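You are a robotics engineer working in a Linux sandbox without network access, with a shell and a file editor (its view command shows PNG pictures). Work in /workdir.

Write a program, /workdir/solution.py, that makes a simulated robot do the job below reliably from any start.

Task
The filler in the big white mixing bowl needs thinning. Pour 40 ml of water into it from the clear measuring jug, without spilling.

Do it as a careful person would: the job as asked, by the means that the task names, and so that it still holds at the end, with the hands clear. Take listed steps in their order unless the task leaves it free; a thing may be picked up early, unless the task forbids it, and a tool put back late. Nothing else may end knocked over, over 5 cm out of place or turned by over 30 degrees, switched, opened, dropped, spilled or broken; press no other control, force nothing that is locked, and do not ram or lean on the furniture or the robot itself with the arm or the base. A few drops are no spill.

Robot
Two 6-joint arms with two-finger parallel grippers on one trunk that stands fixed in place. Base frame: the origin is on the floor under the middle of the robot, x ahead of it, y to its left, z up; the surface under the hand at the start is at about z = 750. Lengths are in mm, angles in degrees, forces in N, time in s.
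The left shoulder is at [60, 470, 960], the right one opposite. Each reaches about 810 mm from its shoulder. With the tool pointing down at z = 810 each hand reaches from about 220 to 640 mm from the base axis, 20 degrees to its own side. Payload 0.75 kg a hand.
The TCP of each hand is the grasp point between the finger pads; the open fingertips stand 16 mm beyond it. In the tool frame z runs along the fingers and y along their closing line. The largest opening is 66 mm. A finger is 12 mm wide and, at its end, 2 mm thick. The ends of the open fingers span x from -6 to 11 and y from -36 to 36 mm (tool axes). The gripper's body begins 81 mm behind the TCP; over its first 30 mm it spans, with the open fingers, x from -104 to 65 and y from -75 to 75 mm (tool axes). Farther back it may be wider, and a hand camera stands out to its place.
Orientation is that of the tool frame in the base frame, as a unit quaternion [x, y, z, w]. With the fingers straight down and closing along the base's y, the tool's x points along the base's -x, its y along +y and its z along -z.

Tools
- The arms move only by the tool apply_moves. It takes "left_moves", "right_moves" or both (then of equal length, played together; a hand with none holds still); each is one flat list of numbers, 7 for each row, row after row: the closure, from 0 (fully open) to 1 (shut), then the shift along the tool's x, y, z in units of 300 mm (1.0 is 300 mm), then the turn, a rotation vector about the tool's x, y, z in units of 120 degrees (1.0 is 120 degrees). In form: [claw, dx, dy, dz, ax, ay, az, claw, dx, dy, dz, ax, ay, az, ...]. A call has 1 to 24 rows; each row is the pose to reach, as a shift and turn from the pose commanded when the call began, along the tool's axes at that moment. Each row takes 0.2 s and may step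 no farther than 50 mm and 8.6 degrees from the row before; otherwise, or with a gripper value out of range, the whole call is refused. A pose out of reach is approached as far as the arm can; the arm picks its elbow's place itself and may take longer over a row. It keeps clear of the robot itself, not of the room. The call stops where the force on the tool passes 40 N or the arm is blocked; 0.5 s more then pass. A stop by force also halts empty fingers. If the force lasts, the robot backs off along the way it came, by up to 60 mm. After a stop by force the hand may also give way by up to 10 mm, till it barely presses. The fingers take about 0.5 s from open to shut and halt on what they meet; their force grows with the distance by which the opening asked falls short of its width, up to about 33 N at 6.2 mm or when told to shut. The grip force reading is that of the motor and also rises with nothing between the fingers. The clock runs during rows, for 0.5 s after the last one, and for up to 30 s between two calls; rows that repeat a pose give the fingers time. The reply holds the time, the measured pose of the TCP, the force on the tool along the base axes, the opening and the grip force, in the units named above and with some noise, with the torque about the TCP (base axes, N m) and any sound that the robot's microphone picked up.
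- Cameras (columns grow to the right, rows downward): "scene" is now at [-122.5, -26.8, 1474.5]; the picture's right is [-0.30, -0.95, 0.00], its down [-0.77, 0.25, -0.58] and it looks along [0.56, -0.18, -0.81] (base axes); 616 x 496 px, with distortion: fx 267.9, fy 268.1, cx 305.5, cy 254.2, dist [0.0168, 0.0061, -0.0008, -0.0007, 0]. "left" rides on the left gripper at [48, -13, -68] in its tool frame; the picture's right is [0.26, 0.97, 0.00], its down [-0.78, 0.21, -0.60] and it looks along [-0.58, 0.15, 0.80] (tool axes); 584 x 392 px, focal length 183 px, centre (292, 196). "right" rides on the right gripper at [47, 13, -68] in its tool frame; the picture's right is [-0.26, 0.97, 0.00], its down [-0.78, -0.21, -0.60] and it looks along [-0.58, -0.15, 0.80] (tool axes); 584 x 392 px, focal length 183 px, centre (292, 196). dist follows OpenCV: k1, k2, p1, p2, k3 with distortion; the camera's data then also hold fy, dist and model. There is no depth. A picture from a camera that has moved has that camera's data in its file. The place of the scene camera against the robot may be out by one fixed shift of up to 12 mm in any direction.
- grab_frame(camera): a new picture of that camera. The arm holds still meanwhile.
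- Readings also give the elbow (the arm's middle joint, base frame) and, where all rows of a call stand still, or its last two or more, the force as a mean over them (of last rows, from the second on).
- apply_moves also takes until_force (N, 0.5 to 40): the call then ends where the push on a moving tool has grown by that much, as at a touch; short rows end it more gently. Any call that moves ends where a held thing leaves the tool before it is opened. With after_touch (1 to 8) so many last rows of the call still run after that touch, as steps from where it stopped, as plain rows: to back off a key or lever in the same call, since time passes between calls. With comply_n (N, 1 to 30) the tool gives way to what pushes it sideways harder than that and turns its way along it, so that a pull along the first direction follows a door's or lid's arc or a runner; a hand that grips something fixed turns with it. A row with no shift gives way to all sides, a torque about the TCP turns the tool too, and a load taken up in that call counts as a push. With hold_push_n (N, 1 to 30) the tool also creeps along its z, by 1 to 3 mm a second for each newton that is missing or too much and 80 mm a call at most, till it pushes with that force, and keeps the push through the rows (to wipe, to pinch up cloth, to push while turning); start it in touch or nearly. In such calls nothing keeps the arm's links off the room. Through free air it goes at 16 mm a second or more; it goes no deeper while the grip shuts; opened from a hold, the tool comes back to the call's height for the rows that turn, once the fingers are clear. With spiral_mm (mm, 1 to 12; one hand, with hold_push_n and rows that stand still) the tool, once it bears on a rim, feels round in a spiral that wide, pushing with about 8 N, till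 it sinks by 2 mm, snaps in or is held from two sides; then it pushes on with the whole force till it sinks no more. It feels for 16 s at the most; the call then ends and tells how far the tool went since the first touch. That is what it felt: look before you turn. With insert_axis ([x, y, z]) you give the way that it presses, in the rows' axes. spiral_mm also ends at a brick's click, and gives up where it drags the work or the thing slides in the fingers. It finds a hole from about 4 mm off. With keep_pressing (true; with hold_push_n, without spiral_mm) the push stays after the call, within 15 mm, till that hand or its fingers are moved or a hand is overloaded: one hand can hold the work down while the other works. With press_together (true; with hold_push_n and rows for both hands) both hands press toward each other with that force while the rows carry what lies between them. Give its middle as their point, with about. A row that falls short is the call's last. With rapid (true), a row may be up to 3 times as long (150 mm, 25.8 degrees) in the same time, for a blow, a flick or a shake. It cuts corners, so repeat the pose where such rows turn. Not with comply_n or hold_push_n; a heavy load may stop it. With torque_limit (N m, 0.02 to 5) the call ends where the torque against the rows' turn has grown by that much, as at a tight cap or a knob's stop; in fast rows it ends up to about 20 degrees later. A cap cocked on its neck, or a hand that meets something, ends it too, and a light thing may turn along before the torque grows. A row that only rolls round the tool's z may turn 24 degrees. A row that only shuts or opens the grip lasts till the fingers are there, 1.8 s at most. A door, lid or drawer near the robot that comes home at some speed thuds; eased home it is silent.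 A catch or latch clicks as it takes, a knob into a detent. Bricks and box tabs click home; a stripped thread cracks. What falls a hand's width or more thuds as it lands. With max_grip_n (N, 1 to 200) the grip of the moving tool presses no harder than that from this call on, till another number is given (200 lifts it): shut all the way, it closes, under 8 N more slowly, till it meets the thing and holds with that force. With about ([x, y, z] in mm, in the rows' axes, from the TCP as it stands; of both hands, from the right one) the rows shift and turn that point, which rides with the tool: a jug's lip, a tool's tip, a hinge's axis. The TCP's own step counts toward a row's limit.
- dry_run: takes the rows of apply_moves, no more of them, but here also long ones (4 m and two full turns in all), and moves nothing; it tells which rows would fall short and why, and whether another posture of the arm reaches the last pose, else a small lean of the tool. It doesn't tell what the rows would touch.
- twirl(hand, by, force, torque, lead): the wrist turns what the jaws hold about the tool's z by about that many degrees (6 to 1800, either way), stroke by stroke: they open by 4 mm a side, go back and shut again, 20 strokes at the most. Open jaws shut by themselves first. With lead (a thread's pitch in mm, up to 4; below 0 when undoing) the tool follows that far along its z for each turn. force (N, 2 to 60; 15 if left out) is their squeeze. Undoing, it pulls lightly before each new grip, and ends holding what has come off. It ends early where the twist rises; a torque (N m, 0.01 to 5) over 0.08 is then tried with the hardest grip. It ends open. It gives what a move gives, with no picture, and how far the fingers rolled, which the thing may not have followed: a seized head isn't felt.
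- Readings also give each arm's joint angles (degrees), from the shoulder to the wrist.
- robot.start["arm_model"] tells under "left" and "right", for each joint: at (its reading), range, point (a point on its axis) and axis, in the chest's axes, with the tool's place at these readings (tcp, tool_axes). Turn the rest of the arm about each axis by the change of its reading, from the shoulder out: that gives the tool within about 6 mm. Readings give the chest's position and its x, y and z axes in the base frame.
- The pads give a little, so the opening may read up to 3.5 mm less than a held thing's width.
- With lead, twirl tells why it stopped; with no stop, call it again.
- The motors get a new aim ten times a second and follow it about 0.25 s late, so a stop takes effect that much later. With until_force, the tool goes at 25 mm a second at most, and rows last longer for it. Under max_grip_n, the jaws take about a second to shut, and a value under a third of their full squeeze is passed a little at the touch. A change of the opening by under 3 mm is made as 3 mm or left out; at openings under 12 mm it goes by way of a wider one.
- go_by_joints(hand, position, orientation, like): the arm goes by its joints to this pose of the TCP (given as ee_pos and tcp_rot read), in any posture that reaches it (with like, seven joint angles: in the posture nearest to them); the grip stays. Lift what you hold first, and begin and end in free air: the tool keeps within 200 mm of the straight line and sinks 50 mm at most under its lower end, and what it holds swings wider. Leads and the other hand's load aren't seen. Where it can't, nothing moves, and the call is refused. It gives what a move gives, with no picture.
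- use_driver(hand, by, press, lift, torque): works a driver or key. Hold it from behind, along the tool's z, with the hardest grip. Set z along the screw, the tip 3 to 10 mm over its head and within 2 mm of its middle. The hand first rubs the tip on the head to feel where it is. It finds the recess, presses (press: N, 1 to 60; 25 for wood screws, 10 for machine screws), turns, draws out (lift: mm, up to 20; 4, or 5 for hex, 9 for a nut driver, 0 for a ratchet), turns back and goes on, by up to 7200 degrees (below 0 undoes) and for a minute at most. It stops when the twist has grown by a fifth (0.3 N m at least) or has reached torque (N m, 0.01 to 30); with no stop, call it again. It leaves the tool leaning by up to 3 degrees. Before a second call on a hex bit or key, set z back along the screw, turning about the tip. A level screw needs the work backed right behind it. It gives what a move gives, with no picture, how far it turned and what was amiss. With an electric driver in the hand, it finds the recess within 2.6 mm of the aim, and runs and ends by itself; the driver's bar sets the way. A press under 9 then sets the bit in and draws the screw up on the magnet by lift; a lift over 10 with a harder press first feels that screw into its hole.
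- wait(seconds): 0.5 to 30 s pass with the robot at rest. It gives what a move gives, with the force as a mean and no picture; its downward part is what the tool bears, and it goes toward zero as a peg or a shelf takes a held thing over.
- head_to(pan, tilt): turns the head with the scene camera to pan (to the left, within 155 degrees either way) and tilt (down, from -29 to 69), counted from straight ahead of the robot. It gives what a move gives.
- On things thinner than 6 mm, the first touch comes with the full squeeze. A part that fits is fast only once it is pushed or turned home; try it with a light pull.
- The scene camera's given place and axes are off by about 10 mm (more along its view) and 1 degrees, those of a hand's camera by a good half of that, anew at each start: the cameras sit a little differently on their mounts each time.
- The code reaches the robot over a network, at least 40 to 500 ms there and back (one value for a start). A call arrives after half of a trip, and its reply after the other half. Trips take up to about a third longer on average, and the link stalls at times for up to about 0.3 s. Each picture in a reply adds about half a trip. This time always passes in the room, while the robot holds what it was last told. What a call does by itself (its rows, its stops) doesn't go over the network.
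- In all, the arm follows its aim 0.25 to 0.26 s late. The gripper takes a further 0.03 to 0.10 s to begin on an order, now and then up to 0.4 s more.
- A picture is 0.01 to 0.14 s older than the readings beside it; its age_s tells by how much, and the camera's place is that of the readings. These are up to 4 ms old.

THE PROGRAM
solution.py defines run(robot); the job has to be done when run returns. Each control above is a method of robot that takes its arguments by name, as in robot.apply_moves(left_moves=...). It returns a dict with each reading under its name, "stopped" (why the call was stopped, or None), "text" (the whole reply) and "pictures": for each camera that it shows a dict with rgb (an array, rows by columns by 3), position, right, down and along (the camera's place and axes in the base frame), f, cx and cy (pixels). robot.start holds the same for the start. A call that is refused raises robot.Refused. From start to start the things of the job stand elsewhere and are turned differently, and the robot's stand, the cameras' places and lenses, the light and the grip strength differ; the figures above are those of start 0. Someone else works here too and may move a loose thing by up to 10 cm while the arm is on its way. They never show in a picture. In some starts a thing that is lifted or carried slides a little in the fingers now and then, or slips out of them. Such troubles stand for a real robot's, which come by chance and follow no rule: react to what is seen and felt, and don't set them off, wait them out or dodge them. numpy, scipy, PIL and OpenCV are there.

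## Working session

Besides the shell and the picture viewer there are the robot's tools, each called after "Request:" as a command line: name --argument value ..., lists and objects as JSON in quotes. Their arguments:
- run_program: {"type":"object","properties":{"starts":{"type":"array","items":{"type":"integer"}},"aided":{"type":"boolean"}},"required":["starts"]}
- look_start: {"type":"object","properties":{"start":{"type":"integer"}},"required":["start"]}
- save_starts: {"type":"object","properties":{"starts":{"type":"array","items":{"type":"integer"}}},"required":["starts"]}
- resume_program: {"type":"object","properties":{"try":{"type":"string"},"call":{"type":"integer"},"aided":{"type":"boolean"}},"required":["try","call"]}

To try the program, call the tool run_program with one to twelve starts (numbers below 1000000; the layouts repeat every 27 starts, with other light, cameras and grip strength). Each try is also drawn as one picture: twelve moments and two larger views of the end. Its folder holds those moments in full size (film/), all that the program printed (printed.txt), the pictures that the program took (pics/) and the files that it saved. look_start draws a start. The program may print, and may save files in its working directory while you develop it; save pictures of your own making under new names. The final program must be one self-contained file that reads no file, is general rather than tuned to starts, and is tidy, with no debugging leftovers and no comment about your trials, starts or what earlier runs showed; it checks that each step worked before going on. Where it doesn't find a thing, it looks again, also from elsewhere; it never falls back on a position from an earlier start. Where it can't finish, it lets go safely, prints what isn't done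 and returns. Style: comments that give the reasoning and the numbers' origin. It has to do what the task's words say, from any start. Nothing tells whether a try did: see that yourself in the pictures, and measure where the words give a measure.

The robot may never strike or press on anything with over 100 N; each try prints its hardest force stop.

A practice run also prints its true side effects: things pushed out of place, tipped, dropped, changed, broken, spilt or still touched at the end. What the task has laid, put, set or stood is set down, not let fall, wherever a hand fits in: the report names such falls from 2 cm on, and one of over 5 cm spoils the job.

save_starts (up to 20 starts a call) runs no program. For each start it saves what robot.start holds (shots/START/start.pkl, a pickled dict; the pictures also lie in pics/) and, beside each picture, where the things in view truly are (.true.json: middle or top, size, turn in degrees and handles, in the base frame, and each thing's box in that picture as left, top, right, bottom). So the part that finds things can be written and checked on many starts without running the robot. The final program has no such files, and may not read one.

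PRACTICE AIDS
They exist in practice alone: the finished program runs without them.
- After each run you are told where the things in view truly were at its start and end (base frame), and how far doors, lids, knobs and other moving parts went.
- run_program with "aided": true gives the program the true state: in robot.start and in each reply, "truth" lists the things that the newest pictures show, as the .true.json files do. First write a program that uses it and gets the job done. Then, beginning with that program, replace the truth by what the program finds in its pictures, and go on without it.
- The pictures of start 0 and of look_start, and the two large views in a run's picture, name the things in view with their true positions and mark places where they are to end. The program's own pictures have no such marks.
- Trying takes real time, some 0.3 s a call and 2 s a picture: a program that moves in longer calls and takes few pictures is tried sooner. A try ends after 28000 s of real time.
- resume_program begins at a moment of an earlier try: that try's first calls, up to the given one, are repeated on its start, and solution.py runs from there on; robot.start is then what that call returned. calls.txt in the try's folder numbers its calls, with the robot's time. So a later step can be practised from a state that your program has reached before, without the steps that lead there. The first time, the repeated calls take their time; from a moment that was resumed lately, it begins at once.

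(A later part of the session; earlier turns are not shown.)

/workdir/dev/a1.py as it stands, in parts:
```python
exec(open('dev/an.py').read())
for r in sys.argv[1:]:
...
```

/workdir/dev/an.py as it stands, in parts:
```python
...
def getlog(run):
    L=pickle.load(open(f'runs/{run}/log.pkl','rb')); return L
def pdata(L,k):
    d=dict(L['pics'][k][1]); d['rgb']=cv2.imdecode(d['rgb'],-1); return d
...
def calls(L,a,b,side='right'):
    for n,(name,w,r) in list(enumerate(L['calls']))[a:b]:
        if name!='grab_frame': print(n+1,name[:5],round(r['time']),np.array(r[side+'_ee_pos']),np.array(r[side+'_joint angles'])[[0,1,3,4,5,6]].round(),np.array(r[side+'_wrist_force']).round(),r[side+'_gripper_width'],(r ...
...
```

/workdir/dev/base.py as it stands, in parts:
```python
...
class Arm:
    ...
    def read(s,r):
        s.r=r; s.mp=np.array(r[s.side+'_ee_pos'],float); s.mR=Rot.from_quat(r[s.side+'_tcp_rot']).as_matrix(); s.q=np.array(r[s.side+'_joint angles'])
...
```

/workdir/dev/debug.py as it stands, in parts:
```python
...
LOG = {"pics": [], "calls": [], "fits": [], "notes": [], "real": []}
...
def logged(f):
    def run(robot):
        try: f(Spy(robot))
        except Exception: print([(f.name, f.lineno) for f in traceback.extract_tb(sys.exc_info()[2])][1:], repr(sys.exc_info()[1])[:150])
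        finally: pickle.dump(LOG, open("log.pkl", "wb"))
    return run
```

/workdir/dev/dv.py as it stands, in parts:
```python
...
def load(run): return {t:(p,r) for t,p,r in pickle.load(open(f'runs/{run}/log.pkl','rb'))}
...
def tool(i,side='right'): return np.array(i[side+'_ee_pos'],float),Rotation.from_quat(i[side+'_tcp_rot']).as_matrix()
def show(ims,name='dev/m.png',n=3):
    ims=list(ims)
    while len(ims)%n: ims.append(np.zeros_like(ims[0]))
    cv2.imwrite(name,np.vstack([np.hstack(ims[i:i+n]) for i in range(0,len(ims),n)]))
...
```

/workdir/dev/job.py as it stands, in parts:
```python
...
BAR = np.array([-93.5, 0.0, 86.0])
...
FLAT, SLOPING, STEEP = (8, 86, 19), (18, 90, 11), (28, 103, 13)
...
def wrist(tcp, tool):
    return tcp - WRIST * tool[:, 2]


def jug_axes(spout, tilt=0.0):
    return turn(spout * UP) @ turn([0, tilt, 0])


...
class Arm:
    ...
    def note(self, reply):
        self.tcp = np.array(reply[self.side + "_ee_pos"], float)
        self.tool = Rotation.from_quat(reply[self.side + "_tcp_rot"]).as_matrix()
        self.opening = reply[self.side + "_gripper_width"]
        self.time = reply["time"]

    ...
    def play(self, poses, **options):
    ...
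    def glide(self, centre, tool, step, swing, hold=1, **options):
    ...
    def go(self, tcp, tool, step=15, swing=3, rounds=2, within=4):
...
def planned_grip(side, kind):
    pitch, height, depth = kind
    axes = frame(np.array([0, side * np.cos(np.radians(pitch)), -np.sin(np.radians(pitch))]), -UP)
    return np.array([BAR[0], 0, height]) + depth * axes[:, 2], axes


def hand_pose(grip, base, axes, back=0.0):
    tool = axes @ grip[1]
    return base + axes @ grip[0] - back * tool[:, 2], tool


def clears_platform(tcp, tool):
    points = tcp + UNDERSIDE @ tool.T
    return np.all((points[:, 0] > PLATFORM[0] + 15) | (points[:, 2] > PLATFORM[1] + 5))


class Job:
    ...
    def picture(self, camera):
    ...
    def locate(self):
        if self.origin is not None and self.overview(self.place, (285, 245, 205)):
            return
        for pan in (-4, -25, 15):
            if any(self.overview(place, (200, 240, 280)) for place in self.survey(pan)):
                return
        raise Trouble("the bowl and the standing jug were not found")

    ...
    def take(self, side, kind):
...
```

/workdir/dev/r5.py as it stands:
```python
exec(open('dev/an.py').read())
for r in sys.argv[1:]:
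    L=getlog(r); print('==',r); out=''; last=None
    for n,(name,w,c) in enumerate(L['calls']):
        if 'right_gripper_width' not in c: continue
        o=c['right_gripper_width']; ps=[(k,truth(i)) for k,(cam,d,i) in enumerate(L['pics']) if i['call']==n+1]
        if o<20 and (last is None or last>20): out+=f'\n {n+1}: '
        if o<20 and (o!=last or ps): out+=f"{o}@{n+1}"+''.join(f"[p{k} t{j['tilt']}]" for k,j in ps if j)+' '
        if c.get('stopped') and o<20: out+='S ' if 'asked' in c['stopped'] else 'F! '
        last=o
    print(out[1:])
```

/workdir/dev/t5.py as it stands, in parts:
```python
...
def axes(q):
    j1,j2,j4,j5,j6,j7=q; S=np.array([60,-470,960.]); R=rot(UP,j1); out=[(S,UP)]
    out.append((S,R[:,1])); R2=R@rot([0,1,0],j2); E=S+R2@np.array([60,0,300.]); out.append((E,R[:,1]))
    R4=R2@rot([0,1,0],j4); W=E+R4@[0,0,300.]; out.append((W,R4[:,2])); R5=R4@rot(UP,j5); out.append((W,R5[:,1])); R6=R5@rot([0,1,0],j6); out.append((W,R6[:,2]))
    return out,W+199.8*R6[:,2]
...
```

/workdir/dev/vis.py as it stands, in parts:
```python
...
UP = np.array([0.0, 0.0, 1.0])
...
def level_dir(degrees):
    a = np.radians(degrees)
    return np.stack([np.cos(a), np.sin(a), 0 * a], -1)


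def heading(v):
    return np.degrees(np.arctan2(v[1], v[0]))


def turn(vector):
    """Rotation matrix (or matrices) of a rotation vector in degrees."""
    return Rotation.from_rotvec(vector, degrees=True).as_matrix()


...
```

View /workdir/dev/m.png

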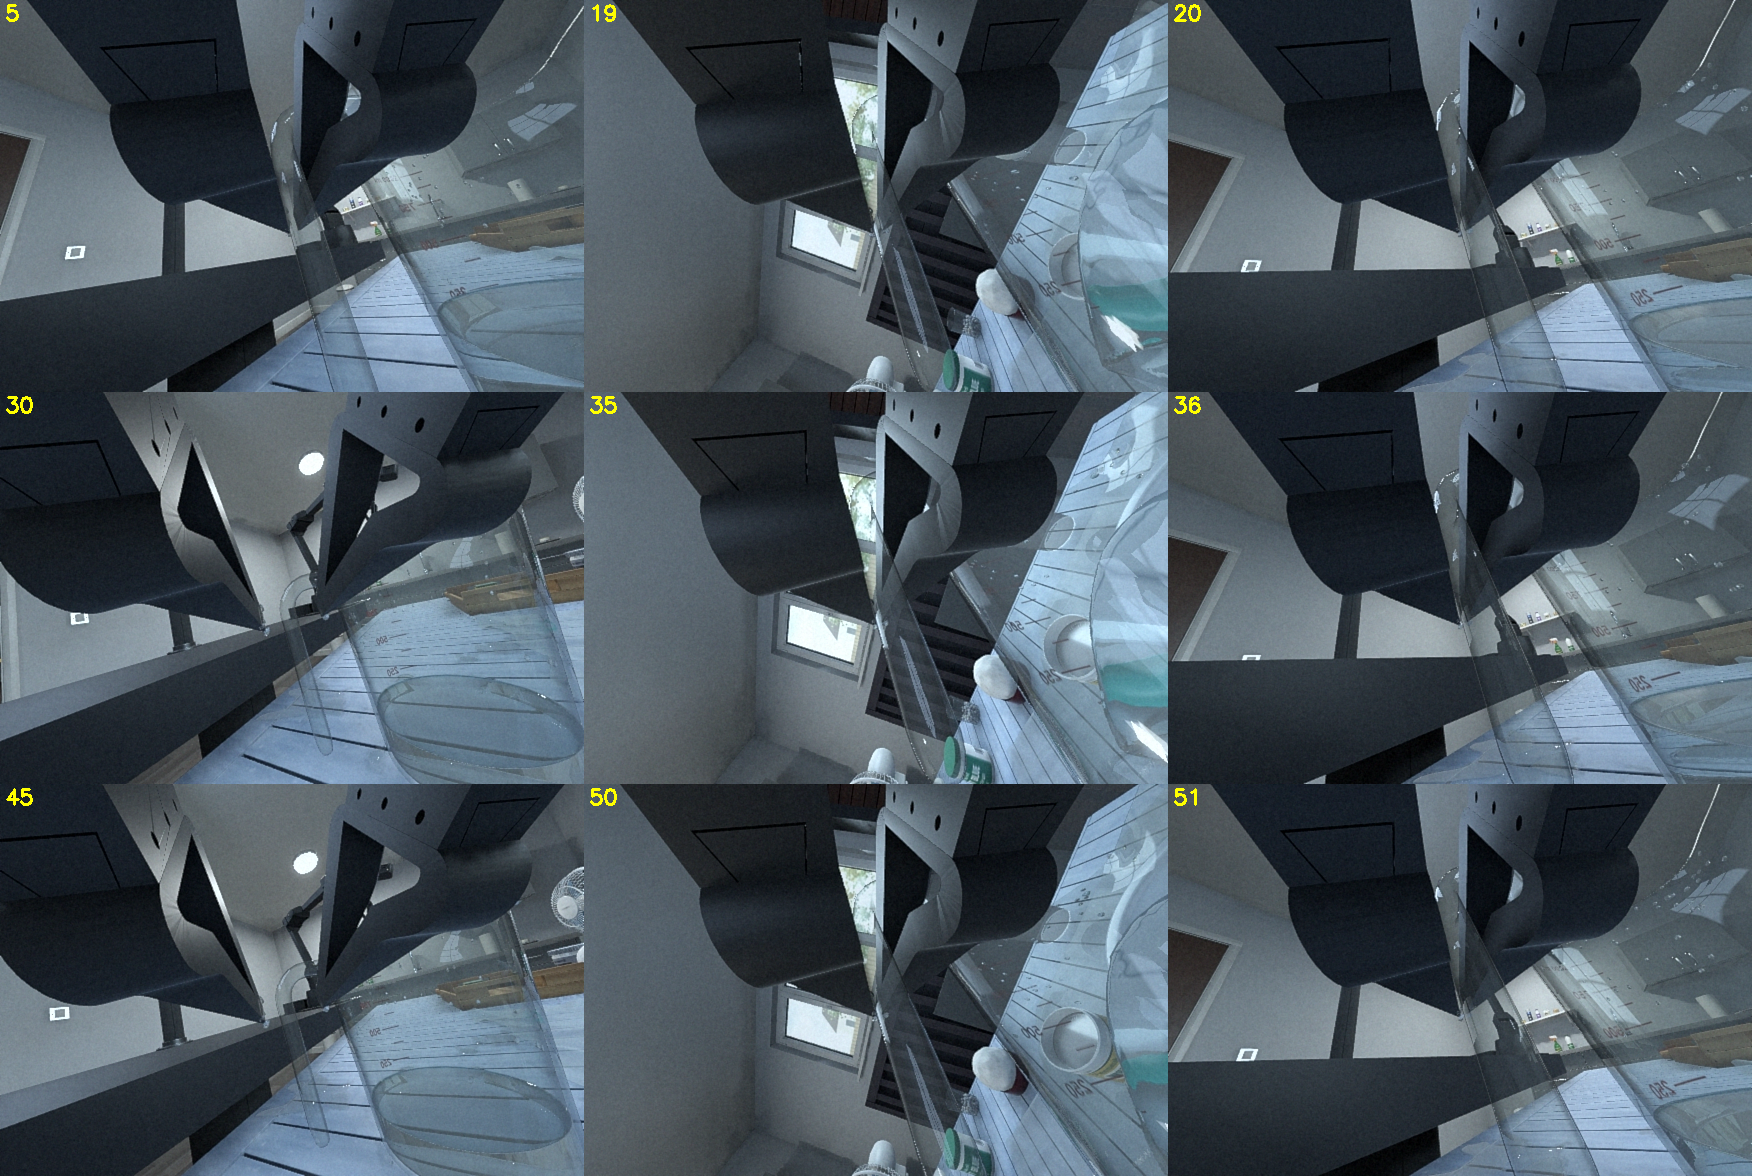

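```bash
cd /workdir && cat > dev/a2.py <<'EOF'
exec(open('dev/an.py').read())
ims=[]
for r in sys.argv[1:]:
    L=getlog(r); ks=[]
    for c,p,a in L['notes']:
        if a[0]=='touch': ks.append(p-1)
        if a[0]=='dip': ks.append(p-4)
    for k in ks[:5]:
        im=cv2.cvtColor(pdata(L,k)['rgb'],cv2.COLOR_RGB2BGR)[::-1,::-1][20:290,384:584]
        im=cv2.resize(im,None,fx=1.8,fy=1.8,interpolation=cv2.INTER_CUBIC).astype(np.float32)
        im=np.clip(110+2.5*(im-cv2.GaussianBlur(im,(0,0),12)),0,255).astype(np.uint8)
        ims.append(cv2.putText(im,f'{r[9:]}:{k}',(5,20),0,.7,(0,255,255),2))
show(ims,n=5)
EOF
python dev/a2.py 039_start402 039_start405 039_start406
```

```text
(no output)
```

View /workdir/dev/m.png

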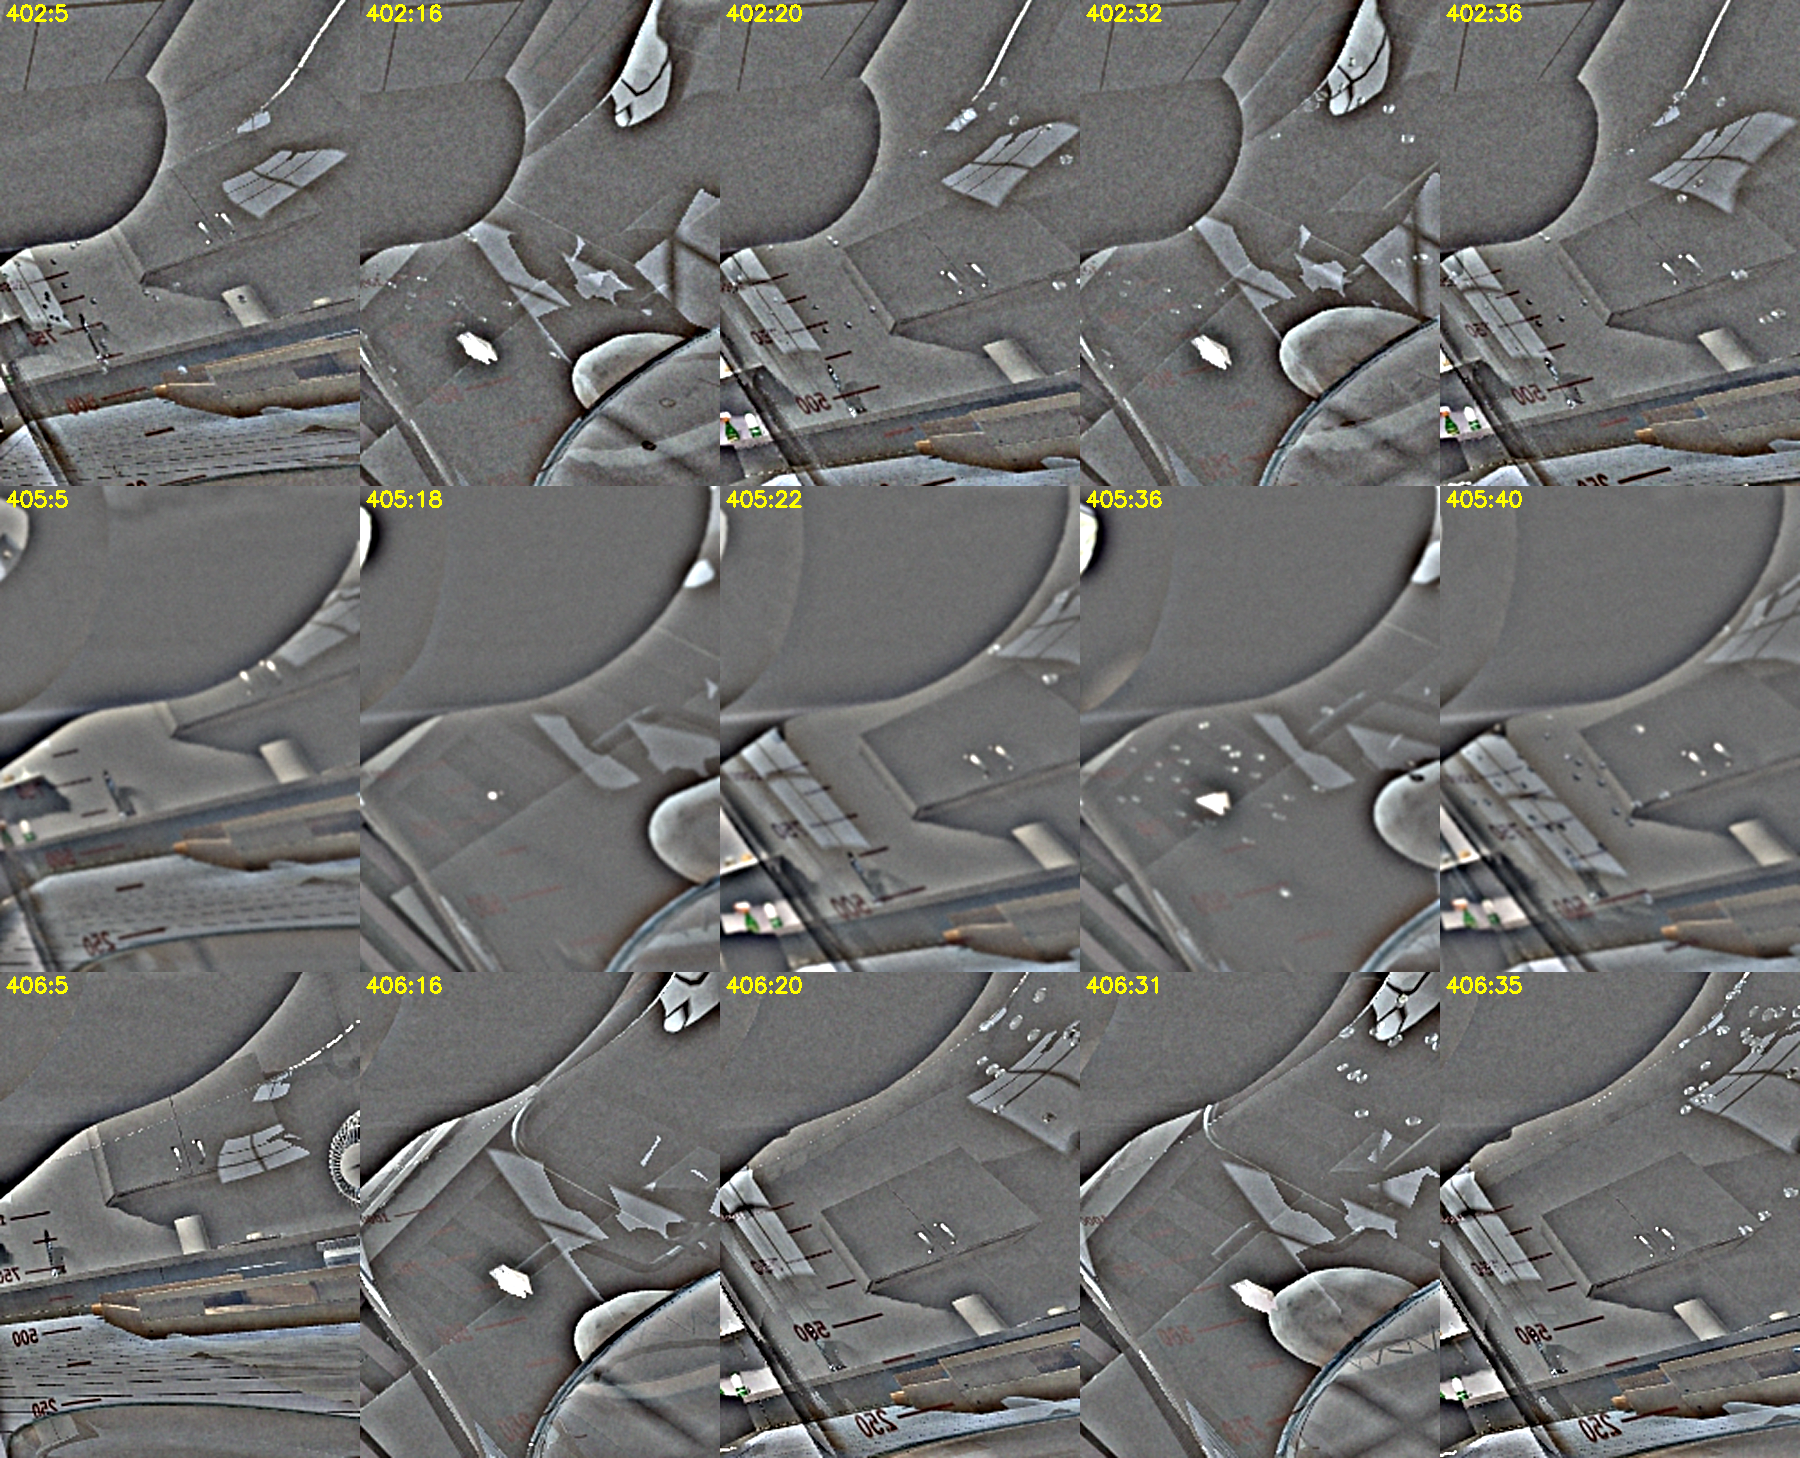

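```bash
cd /workdir && ls runs/039_start402; python - <<'EOF'
exec(open('dev/an.py').read())
import collections
L=getlog('039_start402'); print(L['calls'][17][2].keys()); print(L['calls'][17][2]['text'])
keys=collections.Counter()
for r in glob.glob('runs/039_*/log.pkl')+glob.glob('runs/031_*/log.pkl'):
    L=pickle.load(open(r,'rb'))
    for n,(name,w,c) in enumerate(L['calls']):
        for k in c: keys[k]+=1
        if 'sound' in c.get('text','') or 'heard' in c.get('text',''): print(r,n+1,[l for l in c['text'].split('\n') if 'sound' in l or 'heard' in l])
print(keys)
calls(getlog('039_start402'),12,30)
print(); calls(getlog('039_start405'),83,92); calls(getlog('039_start405'),122,137)
EOF
```

```text
calls.txt
film
film.png
log.pkl
pics
printed.txt
solution.py
dict_keys(['stopped', 'text', 'time', 'left_ee_pos', 'left_tcp_rot', 'left_wrist_force', 'left_mean force', 'left_torque', 'left_gripper_width', 'left_grasp_force', 'left_joint angles', 'left_elbow', 'right_ee_pos', 'right_tcp_rot', 'right_wrist_force', 'right_mean force', 'right_torque', 'right_gripper_width', 'right_grasp_force', 'right_joint angles', 'right_elbow', "right joints allow a turn about the tool's z of", 'chest position', 'chest axes', 'head pan, tilt'])
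time: 35.8
left_ee_pos: [330.0, 381.1, 1087.5]
left_tcp_rot: [-0.002, 1.0, -0.009, -0.006]
left_wrist_force: [3.3, -2.0, -0.9]
left_mean force: [3.46, -1.11, 0.33]
left_torque: [0.02, -0.05, 0.04]
left_gripper_width: 66.0
left_grasp_force: 0.0
left_joint angles: [17.4, -13.8, 0.0, 99.6, 1.2, 94.5, 17.7]
left_elbow: [47.0, 474.0, 1266.0]
right_ee_pos: [372.9, -10.4, 833.6]
right_tcp_rot: [-0.017, 0.811, 0.022, 0.585]
right_wrist_force: [-3.9, -14.3, 7.6]
right_mean force: [-4.44, -14.83, 7.97]
right_torque: [-0.29, 0.31, 0.14]
right_gripper_width: 6.0
right_grasp_force: 26.0
right_joint angles: [74.6, 47.8, 0.0, 89.6, -90.6, 64.0, 135.4]
right_elbow: [130.1, -216.9, 1116.9]
right joints allow a turn about the tool's z of: [40.0, -310.0]
chest position: [0.1, -0.1, 960.0]
chest axes: [[1.0, 0.0, 0.0], [0.0, 1.0, 0.0], [0.0, 0.0, 1.0]]
head pan, tilt: [-4.1, 49.9]
Counter({'stopped': 2719, 'text': 2719, 'time': 1950, 'left_ee_pos': 1950, 'left_tcp_rot': 1950, 'left_wrist_force': 1950, 'left_torque': 1950, 'left_gripper_width': 1950, 'left_grasp_force': 1950, 'left_joint angles': 1950, 'left_elbow': 1950, 'right_ee_pos': 1950, 'right_tcp_rot': 1950, 'right_wrist_force': 1950, 'right_torque': 1950, 'right_gripper_width': 1950, 'right_grasp_force': 1950, 'right_joint angles': 1950, 'right_elbow': 1950, 'chest position': 1950, 'chest axes': 1950, 'head pan, tilt': 1950, "right joints allow a turn about the tool's z of": 1590, 'taken': 769, "left joints allow a turn about the tool's z of": 344, 'left_mean force': 132, 'right_mean force': 132, 'stops so far': 74, 'stopped in row 12 (right hand)': 18, 'stopped in row 3 (right hand)': 17, 'stopped in row 4 (right hand)': 11, 'right hand out of reach, approached as far as the arm can': 11, 'stopped in row 11 (right hand)': 9, 'stopped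 in row 5 (right hand)': 7, 'stopped in row 13 (right hand)': 6, 'stopped in row 10 (right hand)': 6, 'stopped in row 7 (right hand)': 5, 'stopped in row 8 (right hand)': 3, 'stopped in row 6 (right hand)': 3, 'stopped in row 14 (right hand)': 1, 'stopped in row 2 (right hand)': 1})
13 apply 28 [325.3 -13.  868.8] [ 79.  38.  94. -76.  61. 125.] [ -4. -15.   5.] 30.0 
15 apply 31 [352.7 -11.3 854.8] [ 75.  40.  92. -79.  58. 126.] [ -5. -10.   6.] 30.0 
16 apply 33 [362.6 -11.1 836.9] [ 76.  46.  91. -90.  64. 136.] [ -3. -15.   7.] 30.0 
17 apply 34 [372.1 -10.4 833.7] [ 75.  48.  90. -91.  64. 136.] [ -5. -15.   6.] 30.0 
18 apply 36 [372.9 -10.4 833.6] [ 75.  48.  90. -91.  64. 135.] [ -4. -14.   8.] 6.0 
19 apply 38 [372.3 -12.7 839.2] [ 75.  47.  90. -89.  64. 133.] [  4.  17. -15.] 5.8 
20 apply 41 [372.7  -7.6 982. ] [ 75.  31.  87. -79.  65. 112.] [  1.   2. -13.] 5.5 
21 apply 44 [ 457.4   41.4 1101.2] [52. 21. 77.  0. 14.  1.] [  0.   2. -12.] 4.8 
22 apply 49 [ 299.9 -156.5 1016.1] [  25.   16.  105.   67.   92. -124.] [-3. -0.  1.] 4.3 
23 apply 51 [ 299.4 -156.3  911. ] [  25.   28.  109.   67.   86. -140.] [4. 1. 2.] 4.3 
24 apply 53 [ 298.8 -156.8  881.1] [  25.   33.  109.   67.   85. -144.] [-3. -2.  3.] 4.3 
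25 apply 55 [ 296.  -156.5  847. ] [  25.   38.  109.   68.   83. -149.] [ 3.  0. -6.] 4.3 stopped in row 8 (right hand): the force on the to
26 apply 56 [ 296.6 -156.4  846.2] [  25.   38.  109.   68.   83. -149.] [-1.  0. -2.] 4.3 stopped in row 3 (right hand): the force on the to
28 apply 58 [ 297.  -156.3  846.4] [  25.   38.  109.   68.   83. -150.] [-4. -3.  0.] 30.2 
29 apply 60 [ 333.6 -195.7  853.8] [  18.   39.  104.   62.   88. -149.] [-13.  -3.   6.] 30.2 
30 apply 62 [ 338.5 -204.2  965.9] [  17.   25.  103.   62.   97. -135.] [-2.  1. -9.] 30.2 

84 apply 161 [ 256.  -100.3  911.1] [  34.   33.  111.   81.   87. -146.] [-11.  -6.   2.] 1.9 
85 apply 163 [ 255.4 -101.2  881.8] [  34.   37.  110.   81.   87. -150.] [-10.  -7.   4.] 1.9 
86 apply 165 [256.8 -99.8 844. ] [  34.   44.  108.   82.   86. -156.] [2. 2. 0.] 1.9 stopped in row 10 (right hand): the force on the t
88 apply 167 [ 256.4 -100.5  842.9] [  34.   44.  109.   81.   86. -155.] [ 6.  4. -5.] 29.8 
89 apply 169 [ 288.2 -142.8  846.8] [  26.   44.  107.   74.   90. -153.] [-8. -2.  0.] 29.8 
90 apply 170 [ 293.4 -149.6  963.4] [  25.   27.  108.   74.   95. -136.] [ 2.  2. -9.] 29.8 
91 apply 174 [ 381.8 -148.3  995.8] [ 38.  16.  83.  17.  77. -70.] [-2. -1. -8.] 65.9 
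123 apply 228 [ 261.4 -121.   850.6] [  31.   42.  110.   78.   88. -153.] [-10.  -5.   8.] 29.8 
124 apply 230 [ 264.6 -119.2  841.8] [  31.   44.  108.   78.   88. -152.] [-9. -6.  8.] 29.8 
125 apply 231 [ 258.7 -109.5  842.3] [  33.   44.  108.   79.   88. -153.] [4. 0. 2.] 29.6 
126 apply 232 [ 258.  -108.5  841. ] [  33.   44.  108.   80.   87. -153.] [ 1. -2.  5.] 29.8 
127 apply 233 [ 255.1 -108.   838.3] [  33.   45.  108.   80.   87. -152.] [4. 1. 4.] 29.8 
128 apply 234 [ 255.1 -107.9  837.8] [  33.   45.  109.   80.   87. -153.] [ 5. -1.  4.] 5.5 
129 apply 235 [ 254.4 -108.4  837.2] [  33.   45.  109.   80.   87. -152.] [ 1. -1.  5.] 19.6 
130 apply 237 [ 252.6 -105.8  836.9] [  34.   45.  109.   80.   87. -152.] [4. 0. 3.] 19.6 
131 apply 238 [ 253.  -104.8  836.8] [  34.   45.  109.   80.   86. -153.] [ 2. -1.  4.] 4.9 
132 apply 240 [ 249.5 -105.6  849.4] [  34.   42.  110.   80.   86. -148.] [ 10.   7. -17.] 4.6 
133 apply 242 [ 250.7 -104.5  994.2] [  34.   21.  111.   80.   90. -126.] [ -1.   1. -13.] 4.4 
134 apply 247 [ 544.2   -0.4 1114.2] [ 40.  27.  74.  90.  16. -76.] [-13. -14.  -3.] 3.2 
135 apply 249 [ 539.6    5.7 1127.9] [ 40.  27.  71.  83.  18. -53.] [-9. -8. -2.] 3.2 
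136 apply 251 [ 539.2    7.6 1139.8] [ 40.  27.  70.  84.  18. -55.] [-8. -5. -4.] 3.2 
```

```bash
cd /workdir && cat > dev/x12.py <<'EOF'

class Done(Exception): pass
def experiment(robot):
    job = Job(robot); arm = job.right
    gentle = int(robot.start["pictures"]["scene"]["rgb"].sum()) % 2
    job.locate(); axes = jug_axes(job.spout)
    side = 1 if axes[:, 1] @ (job.place + axes @ BAR - arm.shoulder) > 0 else -1
    plain = Arm.set_jaws
    def shut():
        if gentle:
            arm.claw = 1.0
            for force in (3, 9, 200): arm.play([(arm.aim_tcp, arm.aim_tool)] * 2, max_grip_n=force)
        else: plain(arm, 0)
    def cycles(self, opening):
        out = []; t0 = arm.time
        for twist in (0, 7, -7, 12, -12, -12, 12):
            bar = arm.aim_tcp - 15 * arm.aim_tool[:, 2]; R = turn(twist * UP)
            arm.glide(wrist(bar + R @ (arm.aim_tcp - bar), R @ arm.aim_tool), R @ arm.aim_tool, 10, 3)
            shut(); job.picture("right"); j = [t for t in LOG["pics"][-1][2]["truth"] if "jug" in t["name"]][0]
            out.append((arm.opening, round(j["yaw"]), j.get("tilt", 0))); note("touch", 0)
            plain(arm, 30)
        print("gentle", gentle, out, round(arm.time - t0)); raise Done
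    Arm.set_jaws = cycles
    with suppress(Done): job.take(side, FLAT if clears_platform(*hand_pose(planned_grip(side, FLAT), job.place, axes, 10)) else SLOPING)
run = logged(experiment)
EOF
cat dev/vis.py dev/job.py dev/debug.py dev/x12.py > solution.py
```

```text
(no output)
```

Request:
run_program --starts '[400,401,402,403,405,410,412,413]' --aided true

```text
start 400: the program ran to its end; ended at 75 s after 46 calls; force stops 0; side effects: none; picture: runs/040_start400/film.png
truly, at the start (base frame, mm): measuring jug middle [392.0, -81.0, 822.0], turned 94.0 degrees; plastic mixing bowl middle [675.0, -94.0, 790.0], turned -90.0 degrees; tub lid middle [557.0, 133.0, 755.0], turned -90.0 degrees
truly, at the end (base frame, mm): measuring jug middle [399.0, -78.0, 822.0], turned 93.0 degrees; plastic mixing bowl middle [675.0, -94.0, 790.0], turned -90.0 degrees; tub lid middle [557.0, 133.0, 755.0], turned -90.0 degrees; plastic spoon middle [650.0, 109.0, 758.0], turned -72.0 degrees; plastic drop sheet middle [696.0, 38.0, 752.0], its own corners [[471.0, 388.0, 764.0], [482.0, -309.0, 756.0], [907.0, -302.0, 751.0], [859.0, 383.0, 757.0]], 100% lying open; filler tub middle [782.0, 87.0, 786.0], turned -76.0 degrees
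gentle 0 [(4.3, 93, 0), (5.9, 94, 0), (5.1, 95, 0), (7.0, 97, 0), (5.9, 97, 0), (6.6, 93, 1), (6.2, 93, 0)] 37

start 401: the program ran to its end; ended at 87 s after 58 calls; force stops 0; side effects: none; picture: runs/040_start401/film.png
truly, at the start (base frame, mm): measuring jug middle [395.0, -144.0, 822.0], turned -94.0 degrees; plastic mixing bowl middle [675.0, -94.0, 790.0], turned -90.0 degrees; tub lid middle [557.0, 133.0, 755.0], turned -90.0 degrees; plastic spoon middle [650.0, 109.0, 758.0], turned -72.0 degrees
truly, at the end (base frame, mm): measuring jug middle [422.0, -152.0, 822.0], turned -101.0 degrees; plastic mixing bowl middle [675.0, -94.0, 791.0], turned -90.0 degrees; plastic drop sheet middle [696.0, 38.0, 752.0], its own corners [[471.0, 388.0, 764.0], [482.0, -309.0, 756.0], [907.0, -302.0, 751.0], [859.0, 383.0, 757.0]], 100% lying open; tub lid middle [557.0, 133.0, 755.0], turned -90.0 degrees; plastic spoon middle [650.0, 109.0, 758.0], turned -72.0 degrees
gentle 1 [(4.8, -94, 0), (4.4, -94, 0), (4.4, -95, 0), (5.2, -95, 0), (4.4, -95, 0), (7.2, -101, 0), (7.2, -101, 0)] 56

start 402: the program ran to its end; ended at 67 s after 45 calls; force stops 0; side effects: none; picture: runs/040_start402/film.png
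truly, at the start (base frame, mm): measuring jug middle [373.0, -95.0, 822.0], turned 93.0 degrees; plastic mixing bowl middle [675.0, -194.0, 790.0], turned -90.0 degrees; tub lid middle [557.0, 33.0, 755.0], turned -90.0 degrees
truly, at the end (base frame, mm): measuring jug middle [388.0, -94.0, 822.0], turned 100.0 degrees; plastic mixing bowl middle [675.0, -194.0, 790.0], turned -90.0 degrees; tub lid middle [557.0, 33.0, 755.0], turned -90.0 degrees; plastic spoon middle [650.0, 9.0, 758.0], turned -72.0 degrees; plastic drop sheet middle [696.0, -62.0, 752.0], its own corners [[471.0, 288.0, 764.0], [482.0, -409.0, 756.0], [907.0, -402.0, 751.0], [859.0, 283.0, 757.0]], 100% lying open; filler tub middle [782.0, -13.0, 786.0], turned -76.0 degrees; wooden tray middle [575.0, 525.0, 781.0], turned -90.0 degrees
gentle 0 [(3.6, 93, 0), (3.6, 98, 0), (3.6, 98, 0), (5.0, 100, 0), (4.8, 101, 0), (7.2, 101, 0), (4.8, 100, 0)] 32

start 403: the program ran to its end; ended at 68 s after 44 calls; force stops 0; side effects: none; picture: runs/040_start403/film.png
truly, at the start (base frame, mm): measuring jug middle [393.0, -158.0, 822.0], turned 85.0 degrees; plastic mixing bowl middle [675.0, -144.0, 790.0], turned -90.0 degrees; tub lid middle [557.0, 83.0, 755.0], turned -90.0 degrees
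truly, at the end (base frame, mm): measuring jug middle [405.0, -165.0, 822.0], turned 83.0 degrees; plastic mixing bowl middle [675.0, -144.0, 791.0], turned -90.0 degrees; tub lid middle [557.0, 83.0, 755.0], turned -90.0 degrees; plastic spoon middle [650.0, 59.0, 758.0], turned -72.0 degrees; plastic drop sheet middle [696.0, -12.0, 752.0], its own corners [[471.0, 338.0, 764.0], [482.0, -359.0, 756.0], [907.0, -352.0, 751.0], [859.0, 333.0, 757.0]], 100% lying open; filler tub middle [782.0, 37.0, 786.0], turned -76.0 degrees
gentle 0 [(4.2, 83, 0), (6.5, 85, 0), (5.3, 85, 0), (7.2, 88, 0), (6.1, 89, 0), (6.5, 83, 1), (6.1, 83, 0)] 35

start 405: the program ran to its end; ended at 87 s after 60 calls; force stops 0; side effects: none; picture: runs/040_start405/film.png
truly, at the start (base frame, mm): measuring jug middle [326.0, -51.0, 822.0], turned 95.0 degrees; plastic mixing bowl middle [625.0, -94.0, 790.0], turned -90.0 degrees; tub lid middle [507.0, 133.0, 755.0], turned -90.0 degrees; plastic spoon middle [600.0, 109.0, 758.0], turned -72.0 degrees
truly, at the end (base frame, mm): measuring jug middle [327.0, -49.0, 822.0], turned 92.0 degrees; plastic mixing bowl middle [625.0, -94.0, 790.0], turned -90.0 degrees; tub lid middle [507.0, 133.0, 755.0], turned -90.0 degrees; plastic spoon middle [600.0, 109.0, 758.0], turned -72.0 degrees; plastic drop sheet middle [646.0, 38.0, 752.0], its own corners [[421.0, 388.0, 764.0], [432.0, -309.0, 756.0], [857.0, -302.0, 751.0], [809.0, 383.0, 757.0]], 100% lying open; filler tub middle [732.0, 87.0, 786.0], turned -76.0 degrees; wooden tray middle [525.0, 625.0, 781.0], turned -90.0 degrees
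gentle 1 [(6.1, 94, 0), (8.4, 96, 0), (7.2, 96, 0), (9.1, 99, 0), (8.4, 100, 0), (7.8, 92, 0), (8.2, 92, 0)] 53

start 410: the program ran to its end; ended at 90 s after 58 calls; force stops 0; side effects: none; picture: runs/040_start410/film.png
truly, at the start (base frame, mm): measuring jug middle [327.0, -23.0, 822.0], turned -76.0 degrees; plastic mixing bowl middle [625.0, -94.0, 790.0], turned -90.0 degrees; tub lid middle [507.0, 133.0, 755.0], turned -90.0 degrees; plastic spoon middle [600.0, 109.0, 758.0], turned -72.0 degrees
truly, at the end (base frame, mm): measuring jug middle [345.0, -21.0, 822.0], turned -85.0 degrees; plastic mixing bowl middle [625.0, -94.0, 790.0], turned -90.0 degrees; tub lid middle [507.0, 133.0, 755.0], turned -90.0 degrees; plastic spoon middle [600.0, 109.0, 758.0], turned -72.0 degrees; plastic drop sheet middle [646.0, 38.0, 752.0], its own corners [[421.0, 388.0, 764.0], [432.0, -309.0, 756.0], [857.0, -302.0, 751.0], [809.0, 383.0, 757.0]], 100% lying open; filler tub middle [732.0, 87.0, 786.0], turned -76.0 degrees
gentle 1 [(5.1, -77, 0), (5.0, -77, 0), (4.7, -78, 0), (5.0, -74, 0), (4.8, -78, 0), (6.0, -85, 0), (6.8, -85, 0)] 58

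start 412: the program ran to its end; ended at 95 s after 58 calls; force stops 0; side effects: none; picture: runs/040_start412/film.png
truly, at the start (base frame, mm): measuring jug middle [342.0, 77.0, 822.0], turned -96.0 degrees; plastic mixing bowl middle [625.0, -94.0, 790.0], turned -90.0 degrees; tub lid middle [507.0, 133.0, 755.0], turned -90.0 degrees; plastic spoon middle [600.0, 109.0, 758.0], turned -72.0 degrees
truly, at the end (base frame, mm): measuring jug middle [360.0, 71.0, 822.0], turned -99.0 degrees; plastic mixing bowl middle [625.0, -94.0, 791.0], turned -90.0 degrees; tub lid middle [507.0, 133.0, 755.0], turned -90.0 degrees; plastic spoon middle [600.0, 109.0, 758.0], turned -72.0 degrees; plastic drop sheet middle [646.0, 38.0, 752.0], its own corners [[421.0, 388.0, 764.0], [432.0, -309.0, 756.0], [857.0, -302.0, 751.0], [809.0, 383.0, 757.0]], 100% lying open; filler tub middle [732.0, 87.0, 786.0], turned -76.0 degrees
gentle 1 [(5.3, -96, 0), (6.7, -96, 1), (5.3, -96, 0), (7.3, -94, 1), (5.6, -95, 0), (9.2, -99, 0), (9.5, -99, 0)] 61

start 413: the program ran to its end; ended at 96 s after 61 calls; force stops 0; side effects: none; picture: runs/040_start413/film.png
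truly, at the start (base frame, mm): measuring jug middle [373.0, -9.0, 822.0], turned 107.0 degrees; plastic mixing bowl middle [675.0, -94.0, 790.0], turned -90.0 degrees; tub lid middle [557.0, 133.0, 755.0], turned -90.0 degrees
truly, at the end (base frame, mm): measuring jug middle [382.0, -8.0, 822.0], turned 110.0 degrees; plastic mixing bowl middle [675.0, -94.0, 790.0], turned -90.0 degrees; tub lid middle [557.0, 133.0, 755.0], turned -90.0 degrees; plastic spoon middle [650.0, 109.0, 758.0], turned -72.0 degrees; plastic drop sheet middle [696.0, 38.0, 752.0], its own corners [[471.0, 388.0, 764.0], [482.0, -309.0, 756.0], [907.0, -302.0, 751.0], [859.0, 383.0, 757.0]], 100% lying open; filler tub middle [782.0, 87.0, 786.0], turned -76.0 degrees
gentle 1 [(5.9, 106, 0), (8.4, 107, 0), (5.5, 107, 0), (9.3, 110, 0), (7.2, 110, 0), (8.6, 110, 0), (8.6, 110, 0)] 59
```

```bash
cd /workdir && python dev/r5.py 039_start401 039_start403 039_start406 039_start407 | sed 's/\[p[0-9]* t[0-9]*\]//g'; python dev/r5.py 031_start216 | sed 's/\[p[0-9]* t[0-9]*\]//g'; cat dev/r3.py; python - <<'EOF'
exec(open('dev/an.py').read())
for r in (400,401,402,403,404,405,406,407):
    L=getlog(f'039_start{r}'); print(r,[ (c['right_gripper_width'],c['right_grasp_force']) for n,w,c in L['calls'] if c.get('right_gripper_width',99)<10][::9])
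EOF
```

```text
== 039_start401
 17: 4.8@17 4.4@20 S S S 4.4@26 S 
 58: 3.2@58 2.8@59 2.8@63 2.8@66 2.8@68 2.8@70 2.8@78 S 
 108: 3.2@108 2.8@110 1.6@111 1.6@113 1.6@116 1.6@118 1.6@120 S 1.6@129 S 
 159: 3.6@159 3.2@160 2.4@161 2.0@162 1.6@164 1.6@167 1.6@169 1.6@171 0.8@177 S 0.8@180 S 
== 039_start403
 17: 6.1@17 S 6.1@25 S 
 59: 4.9@59 4.2@60 4.2@64 4.2@67 4.2@69 4.2@71 4.2@79 S 
 110: 5.3@110 
 113: 5.3@113 4.6@114 4.6@118 4.6@121 4.6@123 4.6@125 4.6@133 S 
 164: 4.6@164 4.2@165 4.2@169 4.2@172 4.2@174 4.2@176 4.2@184 S 
== 039_start406
 18: 9.8@18 10.1@20 9.8@25 S 
 57: 4.3@57 3.9@58 4.0@59 4.0@62 4.0@65 4.0@67 3.9@69 3.8@76 S 
 106: 4.0@106 3.4@107 3.4@111 3.4@114 3.4@116 3.4@118 3.4@125 S 
 156: 4.2@156 3.8@157 3.8@161 3.8@164 3.8@166 3.8@168 3.6@176 S 
== 039_start407
 16: 5.5@16 S 5.5@23 S 
 54: 4.2@54 3.9@55 3.9@59 3.9@62 3.9@64 3.9@66 3.9@74 S 
 104: 3.9@104 3.6@105 3.6@109 3.6@112 3.6@114 3.6@116 3.6@124 S 
 155: 4.2@155 3.9@156 3.9@160 3.9@163 3.9@165 3.9@167 3.9@175 S 
== 031_start216
 18: 5.9@18 5.0@21 3.6@22 S 3.6@26 S 
 55: 3.4@55 2.8@57 2.2@60 2.2@62 2.2@64 2.2@66 2.2@68 2.2@70 2.2@72 2.2@74 2.2@76 2.2@78 2.2@80 1.7@83 1.7@86 S 
 103: 3.6@103 3.1@106 3.1@108 3.1@110 3.1@112 3.1@114 3.1@116 3.1@118 3.1@120 3.1@122 3.1@124 3.1@126 3.1@128 3.1@135 S 
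exec(open('dev/an.py').read())
def true_pose(i,hint):
    j=truth(i); c=np.array(j['centre']); h=np.array(j['handles'][0]); ext=j['foot_top_z'][1]-j['foot_top_z'][0]
    def res(v):
        A=turn(v)@hint
        return np.r_[(A@[-80.5,0,7.5]-(h-c))/.5,(lean(A)-j['tilt'])/.3,(np.abs(A[2])@[173,120,145]-ext)/.6,wrapped(heading(A[:,0])-j['yaw']-180)/.5,v/30]
    sol=min((least_squares(res,hint@np.array(v0,float)) for v0 in ([10,0,0],[-10,0,0],[0,3,0])),key=lambda s:s.cost)
    A=turn(sol.x)@hint; return c-A@[-11.5,0,72.5],A,sol.cost
if __name__=='__main__':
  for r in sys.argv[1:]:
    L=getlog(r); print('==',r); last=None; out=''
    for k,(c,d,i) in enumerate(L['pics']):
        g=[(p,a) for cc,p,a in L['notes'] if a[0]=='grip' and p<=k]
        if c!='right' or not g or i['right_gripper_width']>20 or not truth(i): continue
        p,a=g[-1]; P,R=tool(i); hint=R@a[4].T; b,A,cost=true_pose(i,hint)
        v=np.r_[R.T@(b+A@BAR-P),turn_vector(hint.T@A)]
        if last is None or last[0]!=p: out+=f'\n g{a[1]}'
        if last is None or last[0]!=p or np.abs(v-last[1]).max()>3.5: out+=f" [{k} {lean(hint):.0f}° bar{v[:3].round().astype(int).tolist()} rot{v[3:].round().astype(int).tolist()} w{i['right_gripper_width']}]".replace(', ',',')
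        last=p,v
    print(out[1:])
400 [(6.2, 33.4), (4.3, 33.3), (2.0, 32.7), (2.0, 33.1), (3.1, 33.1), (0.8, 33.3), (3.1, 32.9)]
401 [(4.8, 32.4), (4.4, 32.0), (2.8, 31.3), (3.2, 31.8), (1.6, 31.5), (2.4, 32.2), (1.6, 32.3)]
402 [(6.0, 26.0), (4.3, 26.0), (4.1, 26.2), (3.8, 26.5), (2.6, 25.7), (2.9, 26.2), (1.9, 25.3)]
403 [(6.1, 22.1), (4.9, 21.4), (4.2, 21.9), (4.6, 22.2), (4.6, 21.6), (4.2, 21.9), (4.2, 21.6)]
404 [(5.2, 33.4), (3.0, 32.8), (2.0, 33.4), (1.6, 33.1), (1.0, 32.4), (3.2, 32.9), (1.7, 32.9)]
405 [(6.1, 33.0), (5.1, 32.9), (2.5, 32.7), (5.5, 33.1), (3.2, 33.0), (2.9, 33.1), (2.3, 33.6)]
406 [(9.8, 24.3), (4.0, 24.5), (4.0, 25.1), (3.4, 25.2), (3.8, 25.2), (3.8, 25.2)]
407 [(5.5, 32.7), (3.9, 32.5), (3.9, 33.6), (3.6, 33.4), (3.6, 33.1), (3.9, 32.9), (3.9, 33.2)]
```

```bash
cd /workdir && sed -i 's/max()>3.5/max()>2.5/' dev/r3.py && python dev/r3.py 039_start400 039_start401 039_start402 039_start404 039_start405 039_start407
```

```text
== 039_start400
 g1 [5 2° bar[11,4,-13] rot[1,-1,8] w4.3]
 g1 [16 33° bar[18,7,-19] rot[-9,-2,6] w2.0] [20 4° bar[11,3,-27] rot[7,1,7] w2.0]
 g1 [32 34° bar[20,7,-13] rot[-7,-1,3] w3.1] [33 48° bar[20,8,-13] rot[-4,-1,3] w3.1] [34 57° bar[21,7,-13] rot[-7,-1,3] w3.1] [36 3° bar[9,3,-34] rot[-8,0,11] w0.8]
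 g1 [47 35° bar[15,7,-12] rot[2,-1,3] w3.1] [48 48° bar[15,9,-11] rot[-1,-1,4] w3.1] [51 3° bar[7,4,-17] rot[1,0,5] w3.1]
== 039_start401
 g-1 [4 3° bar[22,-8,-18] rot[-1,4,-1] w4.4]
 g1 [15 32° bar[-4,-1,-29] rot[1,1,1] w2.8] [16 43° bar[-1,-4,-27] rot[-6,1,1] w2.8] [18 59° bar[-2,-2,-28] rot[2,1,1] w2.8] [19 2° bar[4,0,-20] rot[-2,-1,0] w2.8]
 g1 [30 34° bar[6,-1,-34] rot[-5,1,3] w1.6] [31 46° bar[9,-2,-34] rot[-6,1,3] w1.6] [34 2° bar[15,0,-26] rot[-8,-1,2] w1.6]
 g1 [45 34° bar[4,-1,-37] rot[3,1,4] w1.6] [46 46° bar[7,-2,-36] rot[-4,1,4] w1.6] [49 3° bar[14,1,-32] rot[-10,0,5] w0.8]
== 039_start402
 g1 [5 1° bar[13,-1,-14] rot[-5,0,1] w4.3]
 g1 [16 31° bar[5,2,-13] rot[-2,1,2] w4.1] [20 4° bar[10,-1,-24] rot[-1,0,3] w2.9]
 g1 [32 33° bar[2,2,-16] rot[-2,1,2] w3.4] [33 45° bar[1,3,-19] rot[-2,1,4] w2.9] [36 4° bar[5,-2,-27] rot[-2,0,4] w2.2]
 g1 [47 34° bar[10,2,-18] rot[-8,0,2] w2.9] [51 3° bar[8,-2,-29] rot[-7,0,5] w1.9]
== 039_start404
 g-1 [4 2° bar[12,-3,-11] rot[-5,3,-3] w4.5]
 g1 [16 32° bar[10,-1,-22] rot[-1,3,4] w2.9] [17 42° bar[10,-1,-26] rot[-4,2,4] w2.3] [19 57° bar[8,0,-29] rot[-5,3,4] w2.0]
 g1 [31 34° bar[8,-1,-32] rot[-2,3,6] w1.4] [32 44° bar[7,-1,-32] rot[-5,3,7] w1.4] [35 5° bar[9,-1,-36] rot[-6,2,7] w1.0]
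 g1 [46 34° bar[-2,-1,-20] rot[-1,3,0] w3.2] [50 6° bar[6,-1,-31] rot[-4,2,4] w1.7]
== 039_start405
 g1 [5 2° bar[6,5,-9] rot[2,0,6] w5.1]
 g1 [18 31° bar[18,6,-18] rot[-6,-2,5] w2.5] [21 61° bar[19,5,-18] rot[-11,-2,5] w2.5] [22 3° bar[11,4,-25] rot[-6,0,8] w1.9]
 g1 [36 32° bar[18,6,-12] rot[-6,-2,1] w3.2] [40 3° bar[9,4,-33] rot[9,2,9] w1.1]
 g1 [53 33° bar[11,6,-15] rot[-3,-1,4] w2.9] [54 48° bar[10,7,-14] rot[-6,-1,4] w2.9] [55 56° bar[12,7,-15] rot[-4,-1,4] w2.9] [56 63° bar[13,5,-14] rot[-10,-2,4] w2.9] [57 3° bar[9,4,-27] rot[5,1,8] w1.5]
== 039_start407
 g-1 [4 0° bar[5,2,-17] rot[1,3,2] w5.5]
 g1 [15 32° bar[10,8,-14] rot[4,-1,-1] w3.9] [16 46° bar[14,6,-13] rot[-1,-1,0] w3.9] [19 3° bar[8,9,-8] rot[-1,1,2] w3.9]
 g1 [30 34° bar[9,7,-15] rot[0,-1,0] w3.6] [31 47° bar[14,6,-14] rot[-7,0,0] w3.6] [32 56° bar[15,5,-15] rot[0,0,0] w3.6] [34 4° bar[7,9,-9] rot[0,1,2] w3.6]
 g1 [45 34° bar[10,8,-13] rot[0,-1,0] w3.9] [46 47° bar[15,6,-13] rot[0,0,0] w3.9] [47 57° bar[15,4,-13] rot[-1,-1,0] w3.9] [49 4° bar[8,9,-8] rot[-2,1,2] w3.9]
```

```bash
cd /workdir && cat > dev/x13.py <<'EOF'

class Done(Exception): pass
def experiment(robot):
    job = Job(robot); arm = job.right
    job.locate(); axes = jug_axes(job.spout)
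    side = 1 if axes[:, 1] @ (job.place + axes @ BAR - arm.shoulder) > 0 else -1
    plain = Arm.set_jaws
    ok = [k for k in (FLAT, SLOPING) if clears_platform(*hand_pose(planned_grip(side, k), job.place, axes, 10))] + [STEEP]
    kind = ok[int(robot.start["pictures"]["scene"]["rgb"].sum()) % 2 if len(ok) > 2 else 0]
    kind = (*kind[:2], 8)
    def cycles(self, opening):
        out = ''; t0 = arm.time; tcp, tool = arm.tcp, arm.tool; first = None
        for deeper in range(0, 41, 5):
            if deeper: arm.go(tcp + deeper * level_dir(heading(tool[:, 2])), tool, step=5, rounds=2, within=2)
            plain(arm, 0); job.picture("right"); j = [t for t in LOG["pics"][-1][2]["truth"] if "jug" in t["name"]][0]
            h = np.array(j["handles"][0]); first = h if first is None else first
            out += f" {8 + (arm.tcp - tcp) @ tool[:, 2]:.0f}:{arm.opening}({(h - first) @ tool[:, 2]:.0f},{j['yaw']:.0f},{j.get('tilt', 0):.0f})"; note("touch", 0)
            plain(arm, 20)
        print(side, kind[0], out); raise Done
    Arm.set_jaws = cycles
    with suppress(Done): job.take(side, kind)
run = logged(experiment)
EOF
cat dev/vis.py dev/job.py dev/debug.py dev/x13.py > solution.py
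```

```text
(no output)
```

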